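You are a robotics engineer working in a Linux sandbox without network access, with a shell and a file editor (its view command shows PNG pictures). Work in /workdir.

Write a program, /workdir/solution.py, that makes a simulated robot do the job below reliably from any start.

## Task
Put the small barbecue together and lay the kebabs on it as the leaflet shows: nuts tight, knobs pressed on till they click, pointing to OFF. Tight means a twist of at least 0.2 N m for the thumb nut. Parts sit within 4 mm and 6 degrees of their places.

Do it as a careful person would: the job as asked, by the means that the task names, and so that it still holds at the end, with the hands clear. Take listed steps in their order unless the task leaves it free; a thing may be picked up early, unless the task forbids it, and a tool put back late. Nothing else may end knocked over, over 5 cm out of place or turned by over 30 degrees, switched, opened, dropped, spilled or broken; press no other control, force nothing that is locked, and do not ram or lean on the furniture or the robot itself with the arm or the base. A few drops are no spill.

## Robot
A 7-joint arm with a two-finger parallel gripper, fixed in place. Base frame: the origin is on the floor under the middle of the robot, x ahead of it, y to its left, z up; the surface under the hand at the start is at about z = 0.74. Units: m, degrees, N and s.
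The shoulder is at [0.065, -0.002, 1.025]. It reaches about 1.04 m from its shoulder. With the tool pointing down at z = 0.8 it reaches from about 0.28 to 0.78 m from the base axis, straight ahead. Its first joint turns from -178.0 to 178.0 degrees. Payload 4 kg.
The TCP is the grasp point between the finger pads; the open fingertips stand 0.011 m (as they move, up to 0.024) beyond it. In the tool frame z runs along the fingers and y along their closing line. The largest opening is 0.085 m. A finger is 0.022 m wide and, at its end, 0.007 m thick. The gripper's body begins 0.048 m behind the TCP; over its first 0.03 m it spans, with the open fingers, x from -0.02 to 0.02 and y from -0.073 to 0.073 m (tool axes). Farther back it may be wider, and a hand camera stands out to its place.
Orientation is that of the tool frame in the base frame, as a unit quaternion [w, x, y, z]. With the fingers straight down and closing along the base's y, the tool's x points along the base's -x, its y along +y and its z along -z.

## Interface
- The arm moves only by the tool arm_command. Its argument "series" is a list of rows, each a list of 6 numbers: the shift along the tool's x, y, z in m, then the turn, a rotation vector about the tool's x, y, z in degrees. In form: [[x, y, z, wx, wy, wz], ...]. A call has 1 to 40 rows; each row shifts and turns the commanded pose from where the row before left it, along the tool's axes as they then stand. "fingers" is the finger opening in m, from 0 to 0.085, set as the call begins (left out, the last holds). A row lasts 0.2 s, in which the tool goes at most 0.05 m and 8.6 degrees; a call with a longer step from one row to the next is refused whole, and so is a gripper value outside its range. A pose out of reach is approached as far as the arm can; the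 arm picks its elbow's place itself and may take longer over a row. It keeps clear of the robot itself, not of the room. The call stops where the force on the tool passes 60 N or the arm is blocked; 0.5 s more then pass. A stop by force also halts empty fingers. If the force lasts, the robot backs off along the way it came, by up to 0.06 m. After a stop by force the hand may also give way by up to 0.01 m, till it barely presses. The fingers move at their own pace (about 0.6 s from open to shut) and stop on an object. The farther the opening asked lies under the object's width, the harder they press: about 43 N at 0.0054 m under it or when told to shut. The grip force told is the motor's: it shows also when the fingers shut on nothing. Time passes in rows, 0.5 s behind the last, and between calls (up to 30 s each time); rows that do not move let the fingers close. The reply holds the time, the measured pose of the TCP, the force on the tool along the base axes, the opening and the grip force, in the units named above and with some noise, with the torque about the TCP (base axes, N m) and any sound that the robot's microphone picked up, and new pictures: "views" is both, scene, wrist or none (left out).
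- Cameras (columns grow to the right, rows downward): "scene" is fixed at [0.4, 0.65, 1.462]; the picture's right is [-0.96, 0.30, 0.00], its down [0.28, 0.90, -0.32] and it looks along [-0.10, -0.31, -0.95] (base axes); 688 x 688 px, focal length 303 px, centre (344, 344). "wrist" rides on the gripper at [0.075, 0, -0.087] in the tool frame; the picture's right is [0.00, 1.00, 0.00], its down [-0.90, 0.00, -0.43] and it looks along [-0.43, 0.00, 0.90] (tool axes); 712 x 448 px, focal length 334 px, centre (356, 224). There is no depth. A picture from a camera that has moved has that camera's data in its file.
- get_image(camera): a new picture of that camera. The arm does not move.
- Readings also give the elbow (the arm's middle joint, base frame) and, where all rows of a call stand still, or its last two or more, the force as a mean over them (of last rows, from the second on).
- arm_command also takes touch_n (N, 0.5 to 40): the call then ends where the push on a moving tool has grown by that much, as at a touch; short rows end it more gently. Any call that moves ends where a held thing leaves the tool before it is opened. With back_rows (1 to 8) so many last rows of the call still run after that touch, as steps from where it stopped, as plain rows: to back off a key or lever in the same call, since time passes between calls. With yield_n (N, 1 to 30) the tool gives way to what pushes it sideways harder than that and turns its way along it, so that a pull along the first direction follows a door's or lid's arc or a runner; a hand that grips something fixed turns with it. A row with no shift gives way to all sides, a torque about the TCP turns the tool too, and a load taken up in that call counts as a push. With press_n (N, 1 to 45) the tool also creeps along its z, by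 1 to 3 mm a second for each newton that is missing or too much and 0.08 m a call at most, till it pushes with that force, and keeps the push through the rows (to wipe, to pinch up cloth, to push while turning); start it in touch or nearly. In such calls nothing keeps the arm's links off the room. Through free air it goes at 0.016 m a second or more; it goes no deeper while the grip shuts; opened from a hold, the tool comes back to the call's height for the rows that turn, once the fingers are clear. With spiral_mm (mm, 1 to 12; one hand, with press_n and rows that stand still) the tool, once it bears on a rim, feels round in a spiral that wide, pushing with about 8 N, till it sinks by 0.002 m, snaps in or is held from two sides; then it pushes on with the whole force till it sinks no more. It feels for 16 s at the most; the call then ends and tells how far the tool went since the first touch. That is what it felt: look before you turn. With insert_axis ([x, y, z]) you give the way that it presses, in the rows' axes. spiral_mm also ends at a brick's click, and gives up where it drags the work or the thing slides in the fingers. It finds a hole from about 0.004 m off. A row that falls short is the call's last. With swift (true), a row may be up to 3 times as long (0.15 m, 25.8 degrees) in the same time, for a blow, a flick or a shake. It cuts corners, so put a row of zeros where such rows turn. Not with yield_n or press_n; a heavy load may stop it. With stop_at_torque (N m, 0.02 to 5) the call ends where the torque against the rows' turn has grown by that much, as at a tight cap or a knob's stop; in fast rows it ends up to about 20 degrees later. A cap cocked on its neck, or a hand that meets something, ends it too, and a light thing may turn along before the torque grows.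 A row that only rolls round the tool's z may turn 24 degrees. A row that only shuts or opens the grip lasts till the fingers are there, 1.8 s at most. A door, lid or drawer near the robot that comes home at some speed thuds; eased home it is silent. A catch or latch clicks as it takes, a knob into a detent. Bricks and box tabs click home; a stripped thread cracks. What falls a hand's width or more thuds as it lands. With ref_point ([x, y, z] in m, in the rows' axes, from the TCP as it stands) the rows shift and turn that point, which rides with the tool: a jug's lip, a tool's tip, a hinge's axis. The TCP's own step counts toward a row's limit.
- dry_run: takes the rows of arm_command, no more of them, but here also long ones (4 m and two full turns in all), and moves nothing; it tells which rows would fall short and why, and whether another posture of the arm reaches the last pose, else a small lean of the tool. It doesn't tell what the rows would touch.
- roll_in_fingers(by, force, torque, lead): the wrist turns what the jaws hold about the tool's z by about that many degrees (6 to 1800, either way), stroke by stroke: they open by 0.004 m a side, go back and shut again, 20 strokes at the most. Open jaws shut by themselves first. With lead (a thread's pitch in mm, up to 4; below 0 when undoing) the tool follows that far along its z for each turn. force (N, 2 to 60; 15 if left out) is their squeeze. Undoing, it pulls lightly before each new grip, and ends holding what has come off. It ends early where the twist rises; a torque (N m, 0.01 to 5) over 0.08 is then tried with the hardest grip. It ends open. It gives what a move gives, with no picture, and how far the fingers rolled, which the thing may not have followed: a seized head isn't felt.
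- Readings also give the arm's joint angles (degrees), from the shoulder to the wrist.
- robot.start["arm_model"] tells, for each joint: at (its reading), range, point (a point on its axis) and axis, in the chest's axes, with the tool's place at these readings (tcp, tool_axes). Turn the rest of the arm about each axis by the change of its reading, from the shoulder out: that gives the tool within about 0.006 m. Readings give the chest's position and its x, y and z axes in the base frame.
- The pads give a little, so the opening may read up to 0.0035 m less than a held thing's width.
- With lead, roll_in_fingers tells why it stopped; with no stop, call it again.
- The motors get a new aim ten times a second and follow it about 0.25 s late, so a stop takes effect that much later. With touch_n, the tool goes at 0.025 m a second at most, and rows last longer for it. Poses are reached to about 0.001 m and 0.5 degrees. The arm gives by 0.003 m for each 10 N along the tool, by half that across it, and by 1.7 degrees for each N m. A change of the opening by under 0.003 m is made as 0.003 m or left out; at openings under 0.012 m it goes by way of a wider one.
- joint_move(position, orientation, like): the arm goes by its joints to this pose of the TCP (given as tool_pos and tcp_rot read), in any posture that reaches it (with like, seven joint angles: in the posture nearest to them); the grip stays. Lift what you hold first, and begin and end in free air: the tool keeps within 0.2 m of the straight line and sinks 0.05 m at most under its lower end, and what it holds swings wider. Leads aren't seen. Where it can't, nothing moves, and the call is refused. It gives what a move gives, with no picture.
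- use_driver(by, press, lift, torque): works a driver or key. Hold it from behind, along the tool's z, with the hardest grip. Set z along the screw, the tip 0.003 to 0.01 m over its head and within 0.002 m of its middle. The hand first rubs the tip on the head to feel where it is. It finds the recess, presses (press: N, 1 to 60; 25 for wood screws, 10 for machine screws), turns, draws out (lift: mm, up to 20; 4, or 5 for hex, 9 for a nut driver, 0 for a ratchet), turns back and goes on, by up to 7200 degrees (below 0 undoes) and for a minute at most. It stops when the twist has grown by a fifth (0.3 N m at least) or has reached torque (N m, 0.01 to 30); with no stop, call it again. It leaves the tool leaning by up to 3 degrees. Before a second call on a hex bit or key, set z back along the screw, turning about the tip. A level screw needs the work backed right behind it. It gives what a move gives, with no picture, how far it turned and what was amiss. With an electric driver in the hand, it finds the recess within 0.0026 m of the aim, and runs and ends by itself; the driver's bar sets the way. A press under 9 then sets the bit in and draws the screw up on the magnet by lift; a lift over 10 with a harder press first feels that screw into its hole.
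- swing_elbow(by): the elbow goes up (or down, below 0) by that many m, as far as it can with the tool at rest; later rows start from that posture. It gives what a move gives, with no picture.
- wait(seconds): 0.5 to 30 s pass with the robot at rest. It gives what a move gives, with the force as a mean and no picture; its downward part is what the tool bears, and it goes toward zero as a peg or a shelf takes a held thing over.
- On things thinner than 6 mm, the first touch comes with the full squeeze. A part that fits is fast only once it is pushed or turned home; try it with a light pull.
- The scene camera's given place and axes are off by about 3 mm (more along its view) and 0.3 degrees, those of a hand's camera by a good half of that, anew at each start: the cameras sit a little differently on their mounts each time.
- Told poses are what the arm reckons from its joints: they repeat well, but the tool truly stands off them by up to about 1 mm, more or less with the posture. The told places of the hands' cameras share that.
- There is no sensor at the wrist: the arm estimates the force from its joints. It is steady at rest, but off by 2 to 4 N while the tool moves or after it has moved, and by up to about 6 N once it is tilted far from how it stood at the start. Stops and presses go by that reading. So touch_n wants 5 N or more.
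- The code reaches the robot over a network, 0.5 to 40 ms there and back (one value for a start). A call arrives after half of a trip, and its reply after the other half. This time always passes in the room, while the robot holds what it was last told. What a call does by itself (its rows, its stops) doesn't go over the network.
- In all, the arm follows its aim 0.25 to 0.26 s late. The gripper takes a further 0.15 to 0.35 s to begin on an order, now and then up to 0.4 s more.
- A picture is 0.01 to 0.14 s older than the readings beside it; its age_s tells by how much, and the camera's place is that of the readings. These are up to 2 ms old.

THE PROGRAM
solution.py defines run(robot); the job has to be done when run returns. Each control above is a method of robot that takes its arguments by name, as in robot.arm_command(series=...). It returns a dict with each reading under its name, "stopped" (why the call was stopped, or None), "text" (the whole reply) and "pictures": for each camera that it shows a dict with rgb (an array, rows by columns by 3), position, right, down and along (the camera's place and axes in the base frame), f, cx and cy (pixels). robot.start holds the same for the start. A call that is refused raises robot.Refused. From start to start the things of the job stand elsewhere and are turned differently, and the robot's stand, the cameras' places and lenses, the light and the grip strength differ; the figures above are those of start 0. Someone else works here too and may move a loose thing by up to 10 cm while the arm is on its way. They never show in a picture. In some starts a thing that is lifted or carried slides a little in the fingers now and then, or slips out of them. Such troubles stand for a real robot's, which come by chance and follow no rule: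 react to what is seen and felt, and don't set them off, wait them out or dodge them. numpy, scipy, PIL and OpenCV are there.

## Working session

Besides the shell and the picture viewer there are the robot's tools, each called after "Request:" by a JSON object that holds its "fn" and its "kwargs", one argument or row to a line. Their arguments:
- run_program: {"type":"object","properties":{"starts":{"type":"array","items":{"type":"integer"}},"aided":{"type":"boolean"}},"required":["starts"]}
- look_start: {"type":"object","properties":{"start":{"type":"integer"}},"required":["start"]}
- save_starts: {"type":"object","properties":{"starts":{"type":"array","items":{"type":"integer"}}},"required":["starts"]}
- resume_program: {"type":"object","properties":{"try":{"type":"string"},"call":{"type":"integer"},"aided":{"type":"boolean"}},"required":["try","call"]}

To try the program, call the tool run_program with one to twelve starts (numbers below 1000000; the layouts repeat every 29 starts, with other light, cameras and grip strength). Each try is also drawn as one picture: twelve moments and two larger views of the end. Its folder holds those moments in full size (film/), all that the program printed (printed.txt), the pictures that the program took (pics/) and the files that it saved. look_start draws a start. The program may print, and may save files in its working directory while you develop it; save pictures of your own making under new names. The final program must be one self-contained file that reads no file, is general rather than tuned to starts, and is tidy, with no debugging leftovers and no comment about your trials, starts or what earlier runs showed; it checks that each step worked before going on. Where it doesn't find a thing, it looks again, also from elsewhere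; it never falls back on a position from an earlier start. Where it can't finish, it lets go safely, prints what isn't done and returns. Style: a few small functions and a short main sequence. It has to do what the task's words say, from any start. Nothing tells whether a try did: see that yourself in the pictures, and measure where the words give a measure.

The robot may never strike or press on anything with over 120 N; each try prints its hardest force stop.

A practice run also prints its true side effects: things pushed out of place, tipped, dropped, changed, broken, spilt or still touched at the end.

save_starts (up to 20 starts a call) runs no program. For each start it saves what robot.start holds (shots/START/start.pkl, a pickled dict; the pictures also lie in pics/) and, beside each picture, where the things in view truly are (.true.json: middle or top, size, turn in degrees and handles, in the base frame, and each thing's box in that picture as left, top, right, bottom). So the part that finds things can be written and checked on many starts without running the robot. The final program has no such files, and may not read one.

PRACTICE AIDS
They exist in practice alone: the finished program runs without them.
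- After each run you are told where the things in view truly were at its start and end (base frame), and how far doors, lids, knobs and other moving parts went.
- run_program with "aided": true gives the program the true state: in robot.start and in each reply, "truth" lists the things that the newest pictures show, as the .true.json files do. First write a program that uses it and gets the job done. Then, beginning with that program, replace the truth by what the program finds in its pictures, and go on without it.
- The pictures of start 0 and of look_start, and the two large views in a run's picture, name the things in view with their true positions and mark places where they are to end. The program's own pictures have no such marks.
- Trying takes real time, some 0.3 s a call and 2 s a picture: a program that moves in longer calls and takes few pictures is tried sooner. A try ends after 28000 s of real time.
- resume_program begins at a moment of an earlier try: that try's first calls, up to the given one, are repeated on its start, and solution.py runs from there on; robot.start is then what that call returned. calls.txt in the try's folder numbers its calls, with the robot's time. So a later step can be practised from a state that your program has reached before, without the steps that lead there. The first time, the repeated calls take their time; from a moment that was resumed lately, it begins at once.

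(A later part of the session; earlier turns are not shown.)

```bash
cd /workdir && cat src/c_vision.py
```

```text
# ---------------------------------------------------------------- seeing

TABLE_TINT = np.array([0.63, 1.0, 0.95], np.float32)
BINS = 8


class View:
    """A picture with its camera's pose, and the colours and edges found in it."""

    def __init__(self, picture, tool=None, mount=None, gap=None):
        self.rgb, self.tool, self.gap = np.asarray(picture["rgb"])[..., :3], tool, gap
        self.focal, self.centre = picture["f"], np.array([picture["cx"], picture["cy"]]) - 0.5
        self.size = np.array(self.rgb.shape[1::-1])
        self.camera = camera_pose(picture) if tool is None else tool @ mount

    def pixels(self, seen):
        """Where points given in the camera's frame lie in the picture."""
        return seen[..., :2] * (self.focal / np.maximum(seen[..., 2:], 1e-3)) + self.centre

    def look_up(self, seen):
        """The row and column of each point, and whether the picture shows that pixel."""
        spot = np.clip(self.pixels(seen) + 0.5, 0, self.size - 1).astype(int)
        return spot[..., 1], spot[..., 0], self.shown[spot[..., 1], spot[..., 0]]

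    def colour_at(self, points, colour):
        row, column, shown = self.look_up(carry(inverse(self.camera), points))
        return self.colours[colour, row, column] / 255 * shown

    @cached_property
    def shown(self):
        """The pixels that the hand's own fingers leave free."""
        mask = np.zeros(self.rgb.shape[:2], np.uint8)
        mask[2:-2, 2:-2] = 1
        for box in hand(self.gap).boxes[:8] if self.tool is not None else ():
            corners = self.pixels(carry(inverse(self.camera) @ self.tool, grid(*box.T)))
            cv2.fillConvexPoly(mask, cv2.convexHull(corners.round().astype(np.int32)), 0)
        return cv2.erode(mask, np.ones((3, 3))).astype(bool)

    @cached_property
    def colours(self):
        """How much (0 to 255) each pixel has of each of the COLOURS, with the table as the white balance."""
        rgb = cv2.GaussianBlur(np.float32(self.rgb), (0, 0), 0.7) + 4
        r, g, b = rgb[::4, ::4].reshape(-1, 3).T
        teal = (g > 1.25 * r) & (b > 1.15 * r) & (g > 60)
        level = 130
        if teal.mean() > 0.03:
            tint = np.median(np.c_[r, g, b][teal], axis=0)
            level = tint[1]
            rgb *= np.clip(TABLE_TINT * level / tint, 0.92, 1.08)
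        r, g, b = np.moveaxis(rgb, 2, 0)
        cool, warm, hue = (g - r) / g, (r - b) / r, (g - b) / np.maximum(r - b, 1)
        grey = ramp(cool, 0.24, 0.14) * ramp(warm, 0.33, 0.22) * ramp(b / g, 0.62, 0.72)
        strong, bright = ramp(warm, 0.22, 0.38), ramp(np.maximum(r, g) / level, 0.6, 0.8)
        return np.stack([np.uint8(255 * share) for share in (
            ramp(cool, 0.14, 0.24) * ramp(b / g, 0.65, 0.8) * ramp(g / level, 0.3, 0.5),
            grey * bright,
            grey * (1 - bright),
            strong * ramp(hue, 0.45, 0.6) * ramp(cool, 0.3, 0.15),
            strong * ramp(hue, 0.3, 0.18),
            strong * ramp(hue, 0.2, 0.32) * ramp(hue, 0.8, 0.66),
            ramp(cool, 0.1, 0.25) * ramp(b / g, 0.8, 0.62),
            ramp(np.float32(self.rgb[..., :2].min(axis=2)), 220, 240))])

    @cached_property
    def tones(self):
        return cv2.GaussianBlur(np.sqrt(np.float32(self.rgb) + 10), (0, 0), 0.8)

    @cached_property
    def edge_distance(self):
        """For each of the BINS directions, each pixel's distance to an edge that runs so."""
        slopes = np.stack([cv2.Sobel(self.tones, cv2.CV_32F, *order) for order in ((1, 0), (0, 1))])
        channel = (slopes ** 2).sum(axis=0).argmax(axis=2)
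        dx, dy = np.take_along_axis(slopes, channel[None, ..., None], axis=3)[..., 0]
        edge = cv2.Canny(*((100 * d).astype(np.int16) for d in (dx, dy)), 60, 120, L2gradient=True) > 0
        way = np.arctan2(dx, -dy) * BINS / np.pi
        others = (np.uint8(~(edge & (abs(wrap(way - k, BINS)) < 1.1))) for k in range(BINS))
        return np.stack([np.uint8(cv2.distanceTransform(mask, cv2.DIST_L2, 3).clip(0, 255)) for mask in others])


def camera_pose(picture):
    pose = frame(*picture["position"])
    axes = np.column_stack([picture[axis] for axis in ("right", "down", "along")])
    pose[:3, :3] = Rotation.from_matrix(axes).as_matrix()
    return pose


def unhidden(view, points, things):
    """Which of the points none of the things hides."""
    free = np.ones(len(points), bool)
    for thing in things:
        start = carry(inverse(thing.pose), points)
        way = carry(inverse(thing.pose), view.camera[:3, 3]) - start + 1e-9
        for low, high in thing.shape.boxes:
            a, b = (low + 0.001 - start) / way, (high - 0.001 - start) / way
            enter, leave = np.minimum(a, b).max(axis=1), np.maximum(a, b).min(axis=1)
            free &= (enter > leave) | (leave < 0)
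    return free


def share_shown(view, thing, hiders):
    points = carry(thing.pose, thing.shape.spots[:, :3])
    return (view.look_up(carry(inverse(view.camera), points))[2] & unhidden(view, points, hiders)).mean()


def edges_seen(placed, edges):
    """Edge points and a point a little along each, in the camera's frame, and which face it."""
    turn = np.swapaxes(placed[..., :3, :3], -1, -2)
    points, along = carry(placed, edges[:, :3]), edges[:, 3:6] @ turn
    facing = ((edges[:, 6:9] @ turn) * points).sum(axis=-1) <= 0
    across = np.cross(along, points)
    points = points + edges[:, 9:] * across / (np.linalg.norm(across, axis=-1, keepdims=True) + 1e-9)
    return points, points + 0.001 * along, facing


def colour_score(view, spots, seen, least=0.3):
    """How well the spots shown (counted as the least share of all or more) have their colours."""
    row, column, shown = view.look_up(seen)
    has, weight = view.colours[spots[:, 3].astype(int), row, column] / 255, abs(spots[:, 4])
    may_have = np.maximum(has, view.colours[GLARE, row, column] / 255)
    agrees = np.where(spots[:, 4] > 0, may_have - 0.5, 0.5 - has) * shown
    return 0.5 + agrees @ weight / np.maximum(shown @ weight, least * weight.sum())


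def edge_score(view, edges, placed, slack):
    """The share of the visible edge points that have an edge within the slack (m).

    Edges along and across the shape count alike, however few there are of one kind.
    """
    points, ahead, facing = edges_seen(placed, edges)
    row, column, shown = view.look_up(points)
    step = view.pixels(ahead) - view.pixels(points)
    way = np.round(np.arctan2(step[..., 1], step[..., 0]) * BINS / np.pi).astype(int) % BINS
    reach = 1.5 + slack * view.focal / np.maximum(points[..., 2], 0.05)
    near = np.exp(-(view.edge_distance[way, row, column] / reach) ** 2)
    shown, kinds = shown & facing, np.c_[edges[:, 3] ** 2, 1 - edges[:, 3] ** 2]
    shares = ((near * shown) @ kinds + 0.2) / np.maximum(shown @ kinds + 0.2, 0.1 * kinds.sum(axis=0) + 1)
    return np.sqrt(shares.prod(axis=-1))


def rater(view, shape, pose, hiders):
    """A function that gives the colour and edge scores of a shape at poses near this one."""
    spots, edges = (rows[unhidden(view, carry(pose, rows[:, :3]), hiders)] for rows in (shape.spots, shape.edges))

    def rate(poses, slack=0.0003):
        if len(spots) < 4 or len(edges) < 8:
            return np.zeros((2, len(poses)))
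        placed = inverse(view.camera) @ poses
        return np.array([colour_score(view, spots, carry(placed, spots[:, :3])),
                         edge_score(view, edges, placed, slack)])
    return rate


def search(rate, poses_for, spread, size, count):
    """The change of pose that rates best; spread tells how far to try each of its six numbers."""
    best, scale, chance = np.zeros((1, 6)), 1.0, np.random.default_rng(0)
    size = np.linalg.norm(spread[:3]) + np.radians(spread[3:].max()) * size
    for _ in range(5):
        trials = best[chance.integers(len(best), size=count)] + chance.normal(size=(count, 6)) * spread * scale
        trials = np.vstack([best, trials])
        scores = (0.3 + 0.7 * scale, 1) @ rate(poses_for(frames(trials)), 0.35 * size * scale)
        scores -= 0.004 * ((trials / np.maximum(spread, 1e-9)) ** 2).sum(axis=1)
        best, scale = trials[np.argsort(-scores)[:8]], 0.5 * scale
    return best[0]


def edge_matches(view, shape, pose, reach, hiders=()):
    """Model edge points with the picture's edge found across each: point, normal and weight."""
    points, ahead, facing = edges_seen(inverse(view.camera) @ pose, shape.edges)
    keep = facing & view.look_up(points)[2] & unhidden(view, carry(view.camera, points), hiders)
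    if not keep.any():
        return shape.edges[:0], np.zeros((0, 2)), np.zeros((0, 2)), np.zeros(0)
    pixel = view.pixels(points[keep])
    normal = (view.pixels(ahead[keep]) - pixel)[:, ::-1] * (1, -1)
    normal /= np.linalg.norm(normal, axis=1, keepdims=True) + 1e-9
    steps = np.arange(-reach - 1, reach + 1.1, 0.5)
    line = (pixel[:, None] + normal[:, None] * steps[:, None]).astype(np.float32)
    profile = cv2.remap(view.tones, line[..., 0], line[..., 1], cv2.INTER_CUBIC)
    slope, steps = np.linalg.norm(profile[:, 2:] - profile[:, :-2], axis=2), steps[2:-2]
    before, at, after = slope[:, :-2], slope[:, 1:-1], slope[:, 2:]
    merit = ((at >= before) & (at > after)) * np.tanh(at / 0.6) / (1 + (steps / reach) ** 2)
    index = np.arange(len(merit)), merit.argmax(axis=1)
    bend = np.minimum(before[index] - 2 * at[index] + after[index], -1e-6)
    offset = steps[index[1]] + np.clip(0.25 * (before[index] - after[index]) / bend, -0.5, 0.5)
    weight = ramp(at[index], 0.15, 0.5) * (merit[index] > 0)
    return shape.edges[keep], pixel + normal * offset[:, None], normal, weight


def misfit(view, placed, matches):
    edges, found, normal, weight = matches
    return ((view.pixels(edges_seen(placed, edges)[0]) - found) * normal).sum(axis=1) * weight


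def solve(residuals, spread, start, softness):
    """The numbers that make the residuals (pixels) small while they stay within their spread."""
    free = spread > 0

    def expand(values):
        full = np.zeros(len(spread))
        full[free] = values * spread[free]
        return full

    def cost(values):
        errors = residuals(expand(values))
        return np.r_[softness * np.sign(errors) * np.sqrt(np.log1p((errors / softness) ** 2)), values]

    return expand(least_squares(cost, start[free] / spread[free], method="lm", max_nfev=100, xtol=1e-3).x)


def fit(view, shape, pose, spread, hiders=(), count=200, pivot=frame()):
    """The pose near the given one at which the shape suits the picture, and how well (0 to 1).

    The spread is told along and about the axes of the pivot, a pose in the shape's frame.
    """
    def changed(by):
        return before @ by @ after

    spread, before, after, camera = np.array(spread, float), pose @ pivot, inverse(pivot), inverse(view.camera)
    rate = rater(view, shape, pose, hiders)
    change = search(rate, changed, spread, abs(carry(after, shape.edges[:, :3])).mean(), count)
    for reach in (4, 2.5):
        matches = edge_matches(view, shape, changed(frame(*change)), reach, hiders)
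        change = solve(lambda c: misfit(view, camera @ changed(frame(*c)), matches), spread, change, reach / 3)
    pose = changed(frame(*change))
    colour, edges = rater(view, shape, pose, hiders)(pose[None])[:, 0]
    return pose, edges * ramp(colour, *shape.colour_needed)


def refit(view, shape, pose, near, far, hiders=(), pivot=frame()):
    """Fits a shape close to where it should be, unless a pose farther off suits clearly better.

    Gives the pose, how well it suits, and whether it is the farther one.
    """
    def merit(result, spread):
        change = numbers(inverse(pose @ pivot) @ result[0] @ pivot)
        return result[1] - 0.01 * ((change / np.maximum(spread, 1e-4)) ** 2).sum()

    close = fit(view, shape.alone, pose, near, hiders, 200, pivot)
    if merit(close, near) < 0.93:
        wide = fit(view, shape.alone, pose, far, hiders, 800, pivot)
        if merit(wide, far) > merit(close, near) + 0.07:
            return *wide, True
    return *close, False


def flat(shift, turn):
    """The spread of a thing that lies on a level surface."""
    return np.array([shift, shift, 0, 0, 0, turn])


def hole_pattern(view, pose):
    """How clearly the burner's row of holes shows in a picture if the burner has this pose."""
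    xs = np.linspace(-0.052, 0.052, 160)
    points = carry(pose, grid(xs, 0, 0.0187))
    toward = view.camera[:3, 3] - points
    row, column, shown = view.look_up(carry(inverse(view.camera), points))
    shown = shown & (toward @ pose[:3, 2] > 0.3 * np.linalg.norm(toward, axis=1))
    if shown.mean() < 0.4:
        return 0.0
    tone = view.tones[row[shown], column[shown], 0]
    return abs(((tone / tone.mean() - 1) * np.exp(2j * np.pi * xs[shown] / 0.0065)).mean())


def proposals(view, shape, places, headings, count):
    """The poses, from all places and headings, at which the shape's colours agree best."""
    if not len(places):
        return []
    seen, scores = carry(inverse(view.camera), places)[:, None], np.zeros((len(headings), len(places)))
    few = slice(None, None, 1 + len(shape.spots) // 12)
    for row, turn in zip(scores, headings):
        spots = carry(frame(rz=turn), shape.spots[:, :3]) @ view.camera[:3, :3]
        likely = colour_score(view, shape.spots[few], seen + spots[few], 0.9) > 0.66
        row[likely] = colour_score(view, shape.spots, seen[likely] + spots, 0.9)
    best, found = scores.max(axis=0), []
    while len(found) < count and best.max() > 0.66:
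        index = best.argmax()
        found.append(frame(*places[index], rz=headings[scores[:, index].argmax()]))
        offset = abs(carry(inverse(found[-1]), places))
        best[(offset[:, :2] < np.maximum(0.6 * abs(shape.hull[:, :2]).max(axis=0), 0.02)).all(axis=1)] = 0
    return found
```

```bash
cd /workdir && cat src/d_plan.py src/e_arm.py src/f_world.py
```

```text
# ---------------------------------------------------------------- reaching and keeping clear

SHOULDER = np.array([0.06, 0.0, 1.025])
WRIST_BACK, NEAREST, FARTHEST = 0.3095, 0.255, 0.725
CLEAR_OF_MAST = 74                      # the elbow's azimuth that keeps it off the robot's camera mast
LEAST_ROOM, STEEPEST = 0.002, 50        # for the hand: to other things, and in its lean over the table
FACE_DOWN = frame(rx=180)


def azimuth(point):
    return np.degrees(np.arctan2(point[1] - SHOULDER[1], point[0] - SHOULDER[0]))


def from_polar(angle, radius, height, side_lean, lean, twist):
    """A tool pose told about the first joint; the twist is close to the last joint's angle."""
    return (frame(*SHOULDER[:2], rz=angle) @ frame(radius, 0, height, side_lean, lean)
            @ frame(rz=twist) @ FACE_DOWN)


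def to_polar(pose):
    angle = azimuth(pose[:3, 3])
    local = inverse(frame(*SHOULDER[:2], rz=angle)) @ pose @ FACE_DOWN
    swing = np.cross(UP, local[:3, 2])
    swing *= slant(local) / (np.linalg.norm(swing) + 1e-12)
    return np.array([angle, local[0, 3], local[2, 3], *swing[:2], heading(frame(0, 0, 0, *-swing) @ local)])


def wrist_offset(pose):
    return pose[..., :3, 3] - WRIST_BACK * pose[..., :3, 2] - SHOULDER


def in_reach(pose):
    return NEAREST <= np.linalg.norm(wrist_offset(pose)) <= FARTHEST and abs(to_polar(pose)[5]) < 160


def into_reach(pose):
    """The pose, drawn toward the robot or away from it as far as the arm's length asks."""
    wrist = wrist_offset(pose)
    radius = np.hypot(*wrist[:2])
    limits = np.sqrt(np.maximum(np.square([NEAREST, FARTHEST]) - wrist[2] ** 2, 0.15 ** 2))
    return shifted(pose, (*wrist[:2] * (np.clip(radius, *limits) / radius - 1), 0))


def distances(points, things, enough):
    """How far each point stays from the things' boxes, counted up to what is enough."""
    least = np.full(len(points), enough)
    low, high = points.min(axis=0) - enough, points.max(axis=0) + enough
    for thing in things:
        corners = carry(thing.pose, thing.shape.corners)
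        if (corners.min(axis=0) > high).any() or (corners.max(axis=0) < low).any():
            continue
        local, boxes = carry(inverse(thing.pose), points), np.array(thing.shape.boxes)
        near = ((local > thing.shape.corners[0] - enough) & (local < thing.shape.corners[-1] + enough)).all(axis=1)
        outside = np.maximum(np.maximum(boxes[:, 0] - local[near, None], local[near, None] - boxes[:, 1]), 0)
        least[near] = np.minimum(least[near], np.linalg.norm(outside, axis=2).min(axis=1))
    return least


def clearance(points, things, enough=0.03):
    return distances(points, things, enough).min()


def between(a, b, step, turn):
    """The tool's poses from one set of polar numbers to another."""
    change = abs(b - a)
    length = np.hypot(np.radians(change[0]) * max(a[1], b[1]), np.hypot(*change[1:3]))
    count = 1 + int(max(length / step, (abs(b - a)[[0, 5]].sum() + np.hypot(*change[3:5])) / turn))
    return [into_reach(from_polar(*a + (b - a) * k / count)) for k in range(1, count + 1)]


def route(start, goal, body, things, floor):
    """The lowest free way for the body (points in the tool's frame), in two parts: up and round, then in.

    Turning the hand swings the elbow, so it is turned well away from the mast.
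    """
    def free(poses, margin):
        return all(clearance(points, things, margin) >= margin and points[:, 2].min() > TABLE_Z + margin
                   for points in (carry(pose, body) for pose in poses))

    lowest = max(floor, min(start[2], goal[2]))
    for rise, radius in sorted(product(np.arange(0, 0.4, 0.02), (1, 0.55, 0.45, 0.35)),
                               key=lambda way: way[0] + 0.1 * (1 - way[1])):
        corners = np.array([start, start, start, goal, goal, goal])
        corners[1:5, 2] = np.maximum(corners[1:5, 2], lowest + rise)
        corners[2:4, 1] = np.minimum(corners[2:4, 1], radius)
        if abs(goal - start).max() > 25:
            corners[2:4, 0] = np.minimum(corners[2:4, 0], CLEAR_OF_MAST)
        legs = [between(a, b, 0.03, 6) if abs(a - b).max() > 1e-6 else []
                for a, b in zip(corners, corners[1:])]
        if free(sum(legs[1:4], []), 0.022) and free(legs[0][1:] + legs[4][:-1], 0.002):
            return sum(legs[:3], []), sum(legs[3:], [])
    raise Setback("no free way for the hand")


def viewpoint(target, turn, lean, distance, mount):
    """The tool pose, with this heading and lean, whose camera looks at the target."""
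    pose = frame(*target, rz=turn) @ frame(ry=-lean) @ FACE_DOWN
    return into_reach(pose @ frame(*-carry(mount, (0, 0, distance))))


@dataclass
class Hold:
    """How a kind of part is taken."""
    width: float                        # what the opening reads with the part in the jaws
    opening: float                      # to come down round it
    tip_height: float                   # of the fingertips over the part's underside
    along: tuple                        # where to take it along the tool's x, the best place first
    roll: int                           # how far the closing line may slope
    turns: tuple = (0, 180)
    base: np.ndarray = field(default_factory=frame)     # the middle of the faces gripped, with z along them


ALL_ROUND = tuple(range(0, 360, 10))
ANYWHERE = (0, -0.02, 0.02, -0.045, 0.045)
HOLDS = {
    BURNER: Hold(0.018, 0.03, 0.002, (*ANYWHERE, -0.072, 0.072), 16),
    COVER: Hold(0.05, 0.06, 0.003, (*ANYWHERE, -0.06, 0.06, -0.074, 0.074), 8),
    RAIL: Hold(0.004, 0.022, 0.0075, (0, -0.05, 0.05, -0.09, 0.09), 32),
    NUT: Hold(0.026, 0.034, 0.003, (0, -0.005, 0.005), 16, ALL_ROUND),
    KNOB: Hold(0.032, 0.041, 0.003, (0, -0.005, 0.005), 16, ALL_ROUND),
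    LAMB: Hold(0.017, 0.031, 0.003, (-0.088,), 8, (180, 0)),
    CHICKEN: Hold(0.017, 0.031, 0.003, (-0.088,), 8, (180, 0)),
    STANDING_BURNER: Hold(0.018, 0.034, 0.08, (-0.007,), 0),
    STANDING_COVER: Hold(0.05, 0.064, 0.08, (-0.002,), 0),
    OVERTURNED_COVER: Hold(0.05, 0.058, 0.0005, (*ANYWHERE, -0.06, 0.06), 0,
                           base=OVERTURNED_COVER.rest @ frame(z=0.0141, rx=180)),
    TOPPLED[RAIL][0]: Hold(0.03, 0.038, 0.0005, (0, -0.05, 0.05), 0,
                           base=TOPPLED[RAIL][0].rest @ frame(z=0.015, rx=90)),
}
HOLDS.update({shape: HOLDS[BURNER] for shape in ROLLED_BURNERS})
for _part in (NUT, KNOB):
    HOLDS[TOPPLED[_part][0]] = replace(HOLDS[_part], tip_height=0.002, roll=8, turns=(0, 180))
    HOLDS[TOPPLED[_part][1]] = replace(HOLDS[_part], tip_height=0.002, along=(0,), roll=0)


@dataclass
class Grasp:
    cost: float
    approach: np.ndarray                # the tool's pose in the part's frame as the jaws close
    closed: np.ndarray                  # and once they have closed: a rail tilts to suit them


@cache
def grasps(shape):
    """The ways to grip a part, the best first."""
    hold, found = HOLDS[shape], []
    tip, round_part, rising = fingertip(hold.width), hold.turns == ALL_ROUND, hold.base[:3, 2]
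    tips = grid(span(0.009), span(hold.opening / 2 + 0.007), tip)
    body = np.vstack([box_points(box) for box in hand(hold.opening).boxes[8:]])
    for x, turn, lean, roll in product(hold.along, hold.turns, range(-54, 55, 6), range(-hold.roll, hold.roll + 1, 8)):
        place = hold.base @ (frame(rz=turn) @ frame(x) if round_part else frame(x, rz=turn))
        leaning = frame(z=0.007) @ frame(ry=lean) @ FACE_DOWN @ frame(z=0.011 - tip)
        rolled = place @ frame(rx=roll) @ leaning
        lift = (hold.tip_height - carry(rolled, tips)[:, 2].min()) * rising / rising[2]
        cost = abs(x - hold.along[0]) / (0.002 if round_part else 0.025) + abs(lean) / 12 + (lean / 30) ** 2
        grasp = Grasp(cost + abs(roll) / 2, shifted(rolled, lift),
                      shifted(place @ leaning if shape is RAIL else rolled, lift))
        if round_part or clearance(carry(grasp.approach, body), [Thing(shape, frame())]) > 0.004:
            found.append(grasp)
    return sorted(found, key=lambda grasp: grasp.cost)


def tipped(shape, grasp):
    """The grasp of a toppled part in the frame of its next attitude, if the hand can lay it down so."""
    grasp = shape.then.rest @ inverse(shape.rest) @ grasp
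    if HOLDS[shape].turns == ALL_ROUND:
        grasp = about_axis(shape.then, grasp)
    lean = np.degrees(np.arccos(np.clip(-grasp[2, 2], -1, 1)))
    free = carry(grasp, hand(HOLDS[shape].opening).hull)[:, 2].min() > -0.003
    return grasp if (lean < 92 if shape.then is RAIL else lean < STEEPEST + 1 and free) else None


def about_axis(shape, grasp):
    """The grasp of a round part on its side, rolled about the part's axis until the hand is on top."""
    axis = frame(z=shape.rest[2, 3])
    return axis @ frame(rx=np.degrees(np.arctan2(-grasp[1, 2], -grasp[2, 2]))) @ inverse(axis) @ grasp


def lying(shape, grasp, gap):
    """The pose over a level spot in which a part held so is let go: level, unless the hand would lean too far."""
    lean = np.degrees(np.arccos(np.clip(-grasp[2, 2], -1, 1)))
    axis = np.cross(UP, grasp[:3, 2])
    tilt = frame(0, 0, 0, *axis / (np.linalg.norm(axis) + 1e-9) * max(0, lean - 54))
    points = carry(tilt, np.vstack([shape.hull, carry(grasp, hand(gap).hull)]))
    return shifted(tilt, -points[:, 2].min() * UP)


def likenesses(shape, pose):
    """The poses in which a shape looks as it does in this one."""
    return [pose @ frame(rz=turn) for turn in range(0, 360, max(shape.period, 30))]


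def promising(tools, gap, things):
    """A quick first test of many tool poses: whether the wrist is in reach and the hand's corners are free."""
    reach = np.linalg.norm(wrist_offset(tools), axis=1)
    free = (reach > NEAREST) & (reach < FARTHEST)
    for box in hand(gap).boxes:
        if free.any():
            corners = carry(tools[free], grid(*box.T)).reshape(-1, 3)
            fine = (distances(corners, things, LEAST_ROOM) >= LEAST_ROOM) & (corners[:, 2] > TABLE_Z - 0.001)
            free[free] = fine.reshape(-1, 8).all(axis=1)
    return free


def effort(tool, lift, gap, things):
    """How awkward it is to come down to a tool pose from the lift above it; inf if it can't be."""
    if not (in_reach(tool) and in_reach(shifted(tool, lift * UP))):
        return np.inf
    points = carry(tool, hand(gap).hull)
    room = clearance(points, things, 0.012)
    if room < LEAST_ROOM or points[:, 2].min() < TABLE_Z - 0.001:
        return np.inf
    return 0.012 / (room - 0.001) - 1 + (to_polar(tool)[5] / 120) ** 2


# ---------------------------------------------------------------- the arm

REST = [0.0] * 6
ELBOW_SWING = np.array([1, 0, 1.6, 0, -0.7, 0, 0.6])    # how the joints share a swing of the elbow


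class Arm:
    """Moves the tool to poses, works the jaws and takes pictures."""

    def __init__(self, robot):
        self.robot, self.reply, self.clicks = robot, robot.start, 0
        self.aim = self.pose
        self.told_mount = self.mount = inverse(self.pose) @ camera_pose(robot.start["pictures"]["wrist"])

    @property
    def pose(self):
        pose = frame(*self.reply["tool_pos"])
        pose[:3, :3] = Rotation.from_quat(np.roll(self.reply["tcp_rot"], -1)).as_matrix()
        return pose

    @property
    def gap(self):
        return self.reply["finger_gap"]

    @property
    def polar(self):
        values, last_joint = to_polar(self.aim), self.reply["joint angles"][6]
        values[5] = last_joint + wrap(values[5] - last_joint)
        return values

    def call(self, control, **arguments):
        self.reply = getattr(self.robot, control)(**arguments)
        self.clicks += "snap" in self.reply["text"]

    def follow(self, poses, **options):
        """Runs through the poses, a row for each; tells whether the arm got through them."""
        for first in range(0, len(poses), 39):
            stretch = [self.aim, *poses[first:first + 39]]
            rows = [numbers(inverse(a) @ b).tolist() for a, b in zip(stretch, stretch[1:])]
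            self.call("arm_command", series=rows + [REST], **options)
            if self.reply["stopped"] or "out of reach" in self.reply["text"]:
                self.aim = self.pose
                return False
            self.aim = stretch[-1] @ frame(*numbers(inverse(stretch[-1]) @ self.pose) / 2)
        return True

    def place_elbow(self, goal):
        """Puts the elbow on top of the arm, or as far aside as keeps it off the mast at the goal."""
        here, there = (azimuth(wrist_offset(pose) + SHOULDER) for pose in (self.aim, goal))
        aside = min(0, CLEAR_OF_MAST - there)
        if abs(self.reply["joint angles"][0] - here - aside) > (10 if aside else 22):
            like = np.array([here, 30, 0, 80, 0, 70, to_polar(self.aim)[5]]) + aside * ELBOW_SWING
            turn = np.roll(Rotation.from_matrix(self.aim[:3, :3]).as_quat(), 1)
            with suppress(self.robot.Refused):
                self.call("joint_move", position=self.aim[:3, 3].tolist(), orientation=turn.tolist(),
                          like=like.tolist())

    def move(self, goal, step=0.015, **options):
        """Goes straight to a pose."""
        change = numbers(inverse(self.aim) @ goal)
        count = 1 + int(max(np.linalg.norm(change[:3]) / step, np.linalg.norm(change[3:]) / 4))
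        return self.follow([self.aim @ frame(*change * k / count) for k in range(1, count + 1)], **options)

    def settle(self, goal):
        """Goes to a pose nearby as exactly as the arm can."""
        for _ in range(3):
            self.move(goal)
            if apart(self.pose, goal) < 0.0005 and abs(numbers(inverse(goal) @ self.pose)[3:]).max() < 0.3:
                return

    def rise(self, height, step=0.015):
        return self.move(into_reach(shifted(self.pose, height * UP)), step)

    def jaws(self, opening):
        self.call("arm_command", series=[REST] * 5, fingers=float(opening))

    def press(self, force, rows=5, **options):
        """Pushes straight down, then takes the pose reached as the aim."""
        self.call("arm_command", series=[REST] * rows, press_n=force,
                  insert_axis=(-self.pose[2, :3]).tolist(), **options)
        self.aim = self.pose

    def look(self):
        picture = self.robot.get_image(camera="wrist")["pictures"]["wrist"]
        return View(picture, camera_pose(picture) @ inverse(self.told_mount), self.mount, self.gap)

    def overlook(self):
        return View(self.robot.get_image(camera="scene")["pictures"]["scene"])


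# ---------------------------------------------------------------- what lies where

CONVINCING, PLAUSIBLE = 0.72, 0.55


@cache
def table_places(step):
    places = grid(np.arange(-0.6, 1.1, step), np.arange(-1, 1, step), TABLE_Z)
    radius = np.linalg.norm(places[:, :2] - SHOULDER[:2], axis=1)
    return places[(radius > 0.17) & (radius < 1.0) & (abs(azimuth(places.T)) < 150)]


def best_fit(view, shape, guesses, spread):
    """The guess that suits the picture best once it is fitted, if it convinces."""
    fits = [fit(view, shape, guess, spread, [Thing(shape, guess)] * (shape is BARBECUE)) for guess in guesses]
    pose, quality = max(fits, key=lambda result: result[1], default=(None, 0))
    return Thing(shape, pose) if quality > PLAUSIBLE else None


def amid_table(view, places, radius):
    """The places that have bare table somewhere at this distance around them."""
    return places[sum(view.colour_at(places + offset, TABLE) for offset in ring(radius, 0, 12)) > 1.5]


def spot_barbecue(view):
    places = amid_table(view, table_places(0.015), 0.2)
    return best_fit(view, BARBECUE, proposals(view, BARBECUE, places, np.arange(-120, 121, 5), 4), flat(0.008, 3))


def spot_leaflet(view, barbecue):
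    places = carry(barbecue, grid(np.arange(0.12, 0.45, 0.008), np.arange(-0.3, 0.3, 0.008), 0))
    return best_fit(view, LEAFLET, proposals(view, LEAFLET, places, heading(barbecue) + np.arange(-45, 46, 3), 2),
                    flat(0.008, 3))


def calibrate(views, barbecue, mount):
    """The hand camera's true mount and the barbecue's pose, from views of it from several sides."""
    def placed(view, change):
        return inverse(view.tool @ mount @ frame(*change[:6])) @ barbecue @ frame(*change[6:])

    hiders, change = [Thing(BARBECUE, barbecue)], np.zeros(12)
    spread = np.array([0.003, 0.003, 0.003, 0.4, 0.4, 0.4, 0.01, 0.01, 0.0005, 0, 0, 2])
    fits = [(view, *fit(view, BARBECUE, barbecue, (0.005, 0.005, 0.003, 0.2, 0.2, 1), hiders)) for view in views]
    poses = {view: pose for view, pose, quality in fits if quality > PLAUSIBLE}
    if len(poses) < 4:
        raise Setback("the barbecue is not seen from enough sides")
    for reach in (3, 2.5, 2):
        matches = {view: edge_matches(view, BARBECUE, pose, reach, hiders) for view, pose in poses.items()}
        change = solve(lambda c: np.concatenate([misfit(view, placed(view, c), matches[view]) for view in poses]),
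                       spread, change, reach / 3)
        poses = {view: view.camera @ placed(view, change) for view in poses}
    return mount @ frame(*change[:6]), barbecue @ frame(*change[6:])


class World:
    """The barbecue, what is fixed on or by it, and the loose things as last seen."""

    def __init__(self):
        self.barbecue, self.fixed, self.loose, self.surveys = None, [], [], []
        self.missed = []                # things that are no longer where they were last known to be
        self.upset = set()              # the kinds of part of which one may have toppled

    def things(self, but=None):
        return [thing for thing in self.fixed + self.loose if thing is not but]

    def barbecue_in(self, view, held=()):
        """The barbecue's pose as this picture has it, which takes out the arm's own small errors."""
        return fit(view, BARBECUE, self.barbecue, (0.0007, 0.0007, 0.0003, 0, 0, 0.1), [*self.fixed, *held])[0]

    def lacks(self, part):
        return sum(thing.shape.part is part for thing in self.things()) < COUNTS[part]

    def update(self, view, wanted=None):
        """Measures the loose things in view again, forgets those gone and looks for those lacking.

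        A wanted thing is forgotten unless this very picture shows it.
        """
        for thing in list(self.loose):
            hiders = self.things(but=thing)
            shown = 1 if thing is wanted else share_shown(view, thing, hiders)
            distance = apart(view.camera, thing.pose)
            if shown > 0.4 and (distance < thing.seen_from + 0.08 or thing is wanted):
                spread = self.spread(thing.shape)
                pose, quality, _ = refit(view, thing.shape, thing.pose, spread / 3, 1.5 * spread, hiders)
                if quality > PLAUSIBLE:
                    thing.pose, thing.seen_from = pose, distance
                elif shown > 0.6:
                    self.forget(thing)
        for part in filter(self.lacks, COUNTS):
            self.discover(view, part)

    def forget(self, thing):
        self.loose.remove(thing)
        self.missed.append(thing)

    @staticmethod
    def spread(shape):
        return flat(0.004, 0 if shape.period == 1 else 15 if shape.part in (NUT, KNOB) else 2.5)

    def discover(self, view, part):
        shapes = [part, *TOPPLED.get(part, ())] if part in self.upset else [part]
        sightings = [sighting for shape in shapes for sighting in self.sightings(view, shape)]
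        for quality, thing in sorted(sightings, key=lambda sighting: -sighting[0]):
            if quality > CONVINCING and self.may_lie_there(view, thing):
                self.loose.append(thing)

    def sightings(self, view, shape):
        """Things of this shape that a picture may show on the table, each with how well it suits."""
        on_tray = shape in (LAMB, CHICKEN)
        places = table_places(0.012 if shape is TRAY else 0.005) + 0.004 * on_tray * UP
        places = places[view.look_up(carry(inverse(view.camera), places))[2]]
        own = shape.spots[shape.spots[:, 4] > 0][0]
        if shape is not TRAY:
            places = places[sum(view.colour_at(places + way, int(own[3])) for way in ring(0.009, own[2])) > 1.5]
        if not on_tray:
            places = amid_table(view, places, shape.hull[:, 1].max() + 0.02)
        others = [thing for thing in self.things() if not (on_tray and thing.shape is TRAY)]
        places = places[unhidden(view, places + 0.0015 * UP, self.fixed if shape is TRAY else others)]
        step = 360 if shape.period == 1 else 30 if shape.part in (NUT, KNOB) else 4
        for guess in proposals(view, shape, places, np.arange(0, max(shape.period, step), step), 6):
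            pose, quality = fit(view, shape, guess, self.spread(shape), self.things())
            yield quality, Thing(shape, pose, apart(view.camera, pose), shape.part in self.upset)

    def may_lie_there(self, view, thing):
        """Whether a thing just seen is mostly in view, on the table and not in another."""
        others = [other for other in self.things() if (other.shape is TRAY) == (thing.shape is TRAY)]
        hull = thing.shape.hull
        around = carry(thing.pose, hull[hull[:, 2] == 0] * (1 + 0.015 / abs(hull).max(axis=0)))
        return (share_shown(view, thing, others) > 0.62
                and clearance(carry(thing.pose, 0.5 * hull + 0.004 * UP), others) > 0
                and (thing.shape in (LAMB, CHICKEN) or view.colour_at(around, TABLE).mean() > 0.3))

    def on_table(self, points):
        """Whether the table was seen bare at each of the points."""
        return np.any([view.colour_at(points, TABLE) > 0.5 for view in self.surveys], axis=0).all()
```

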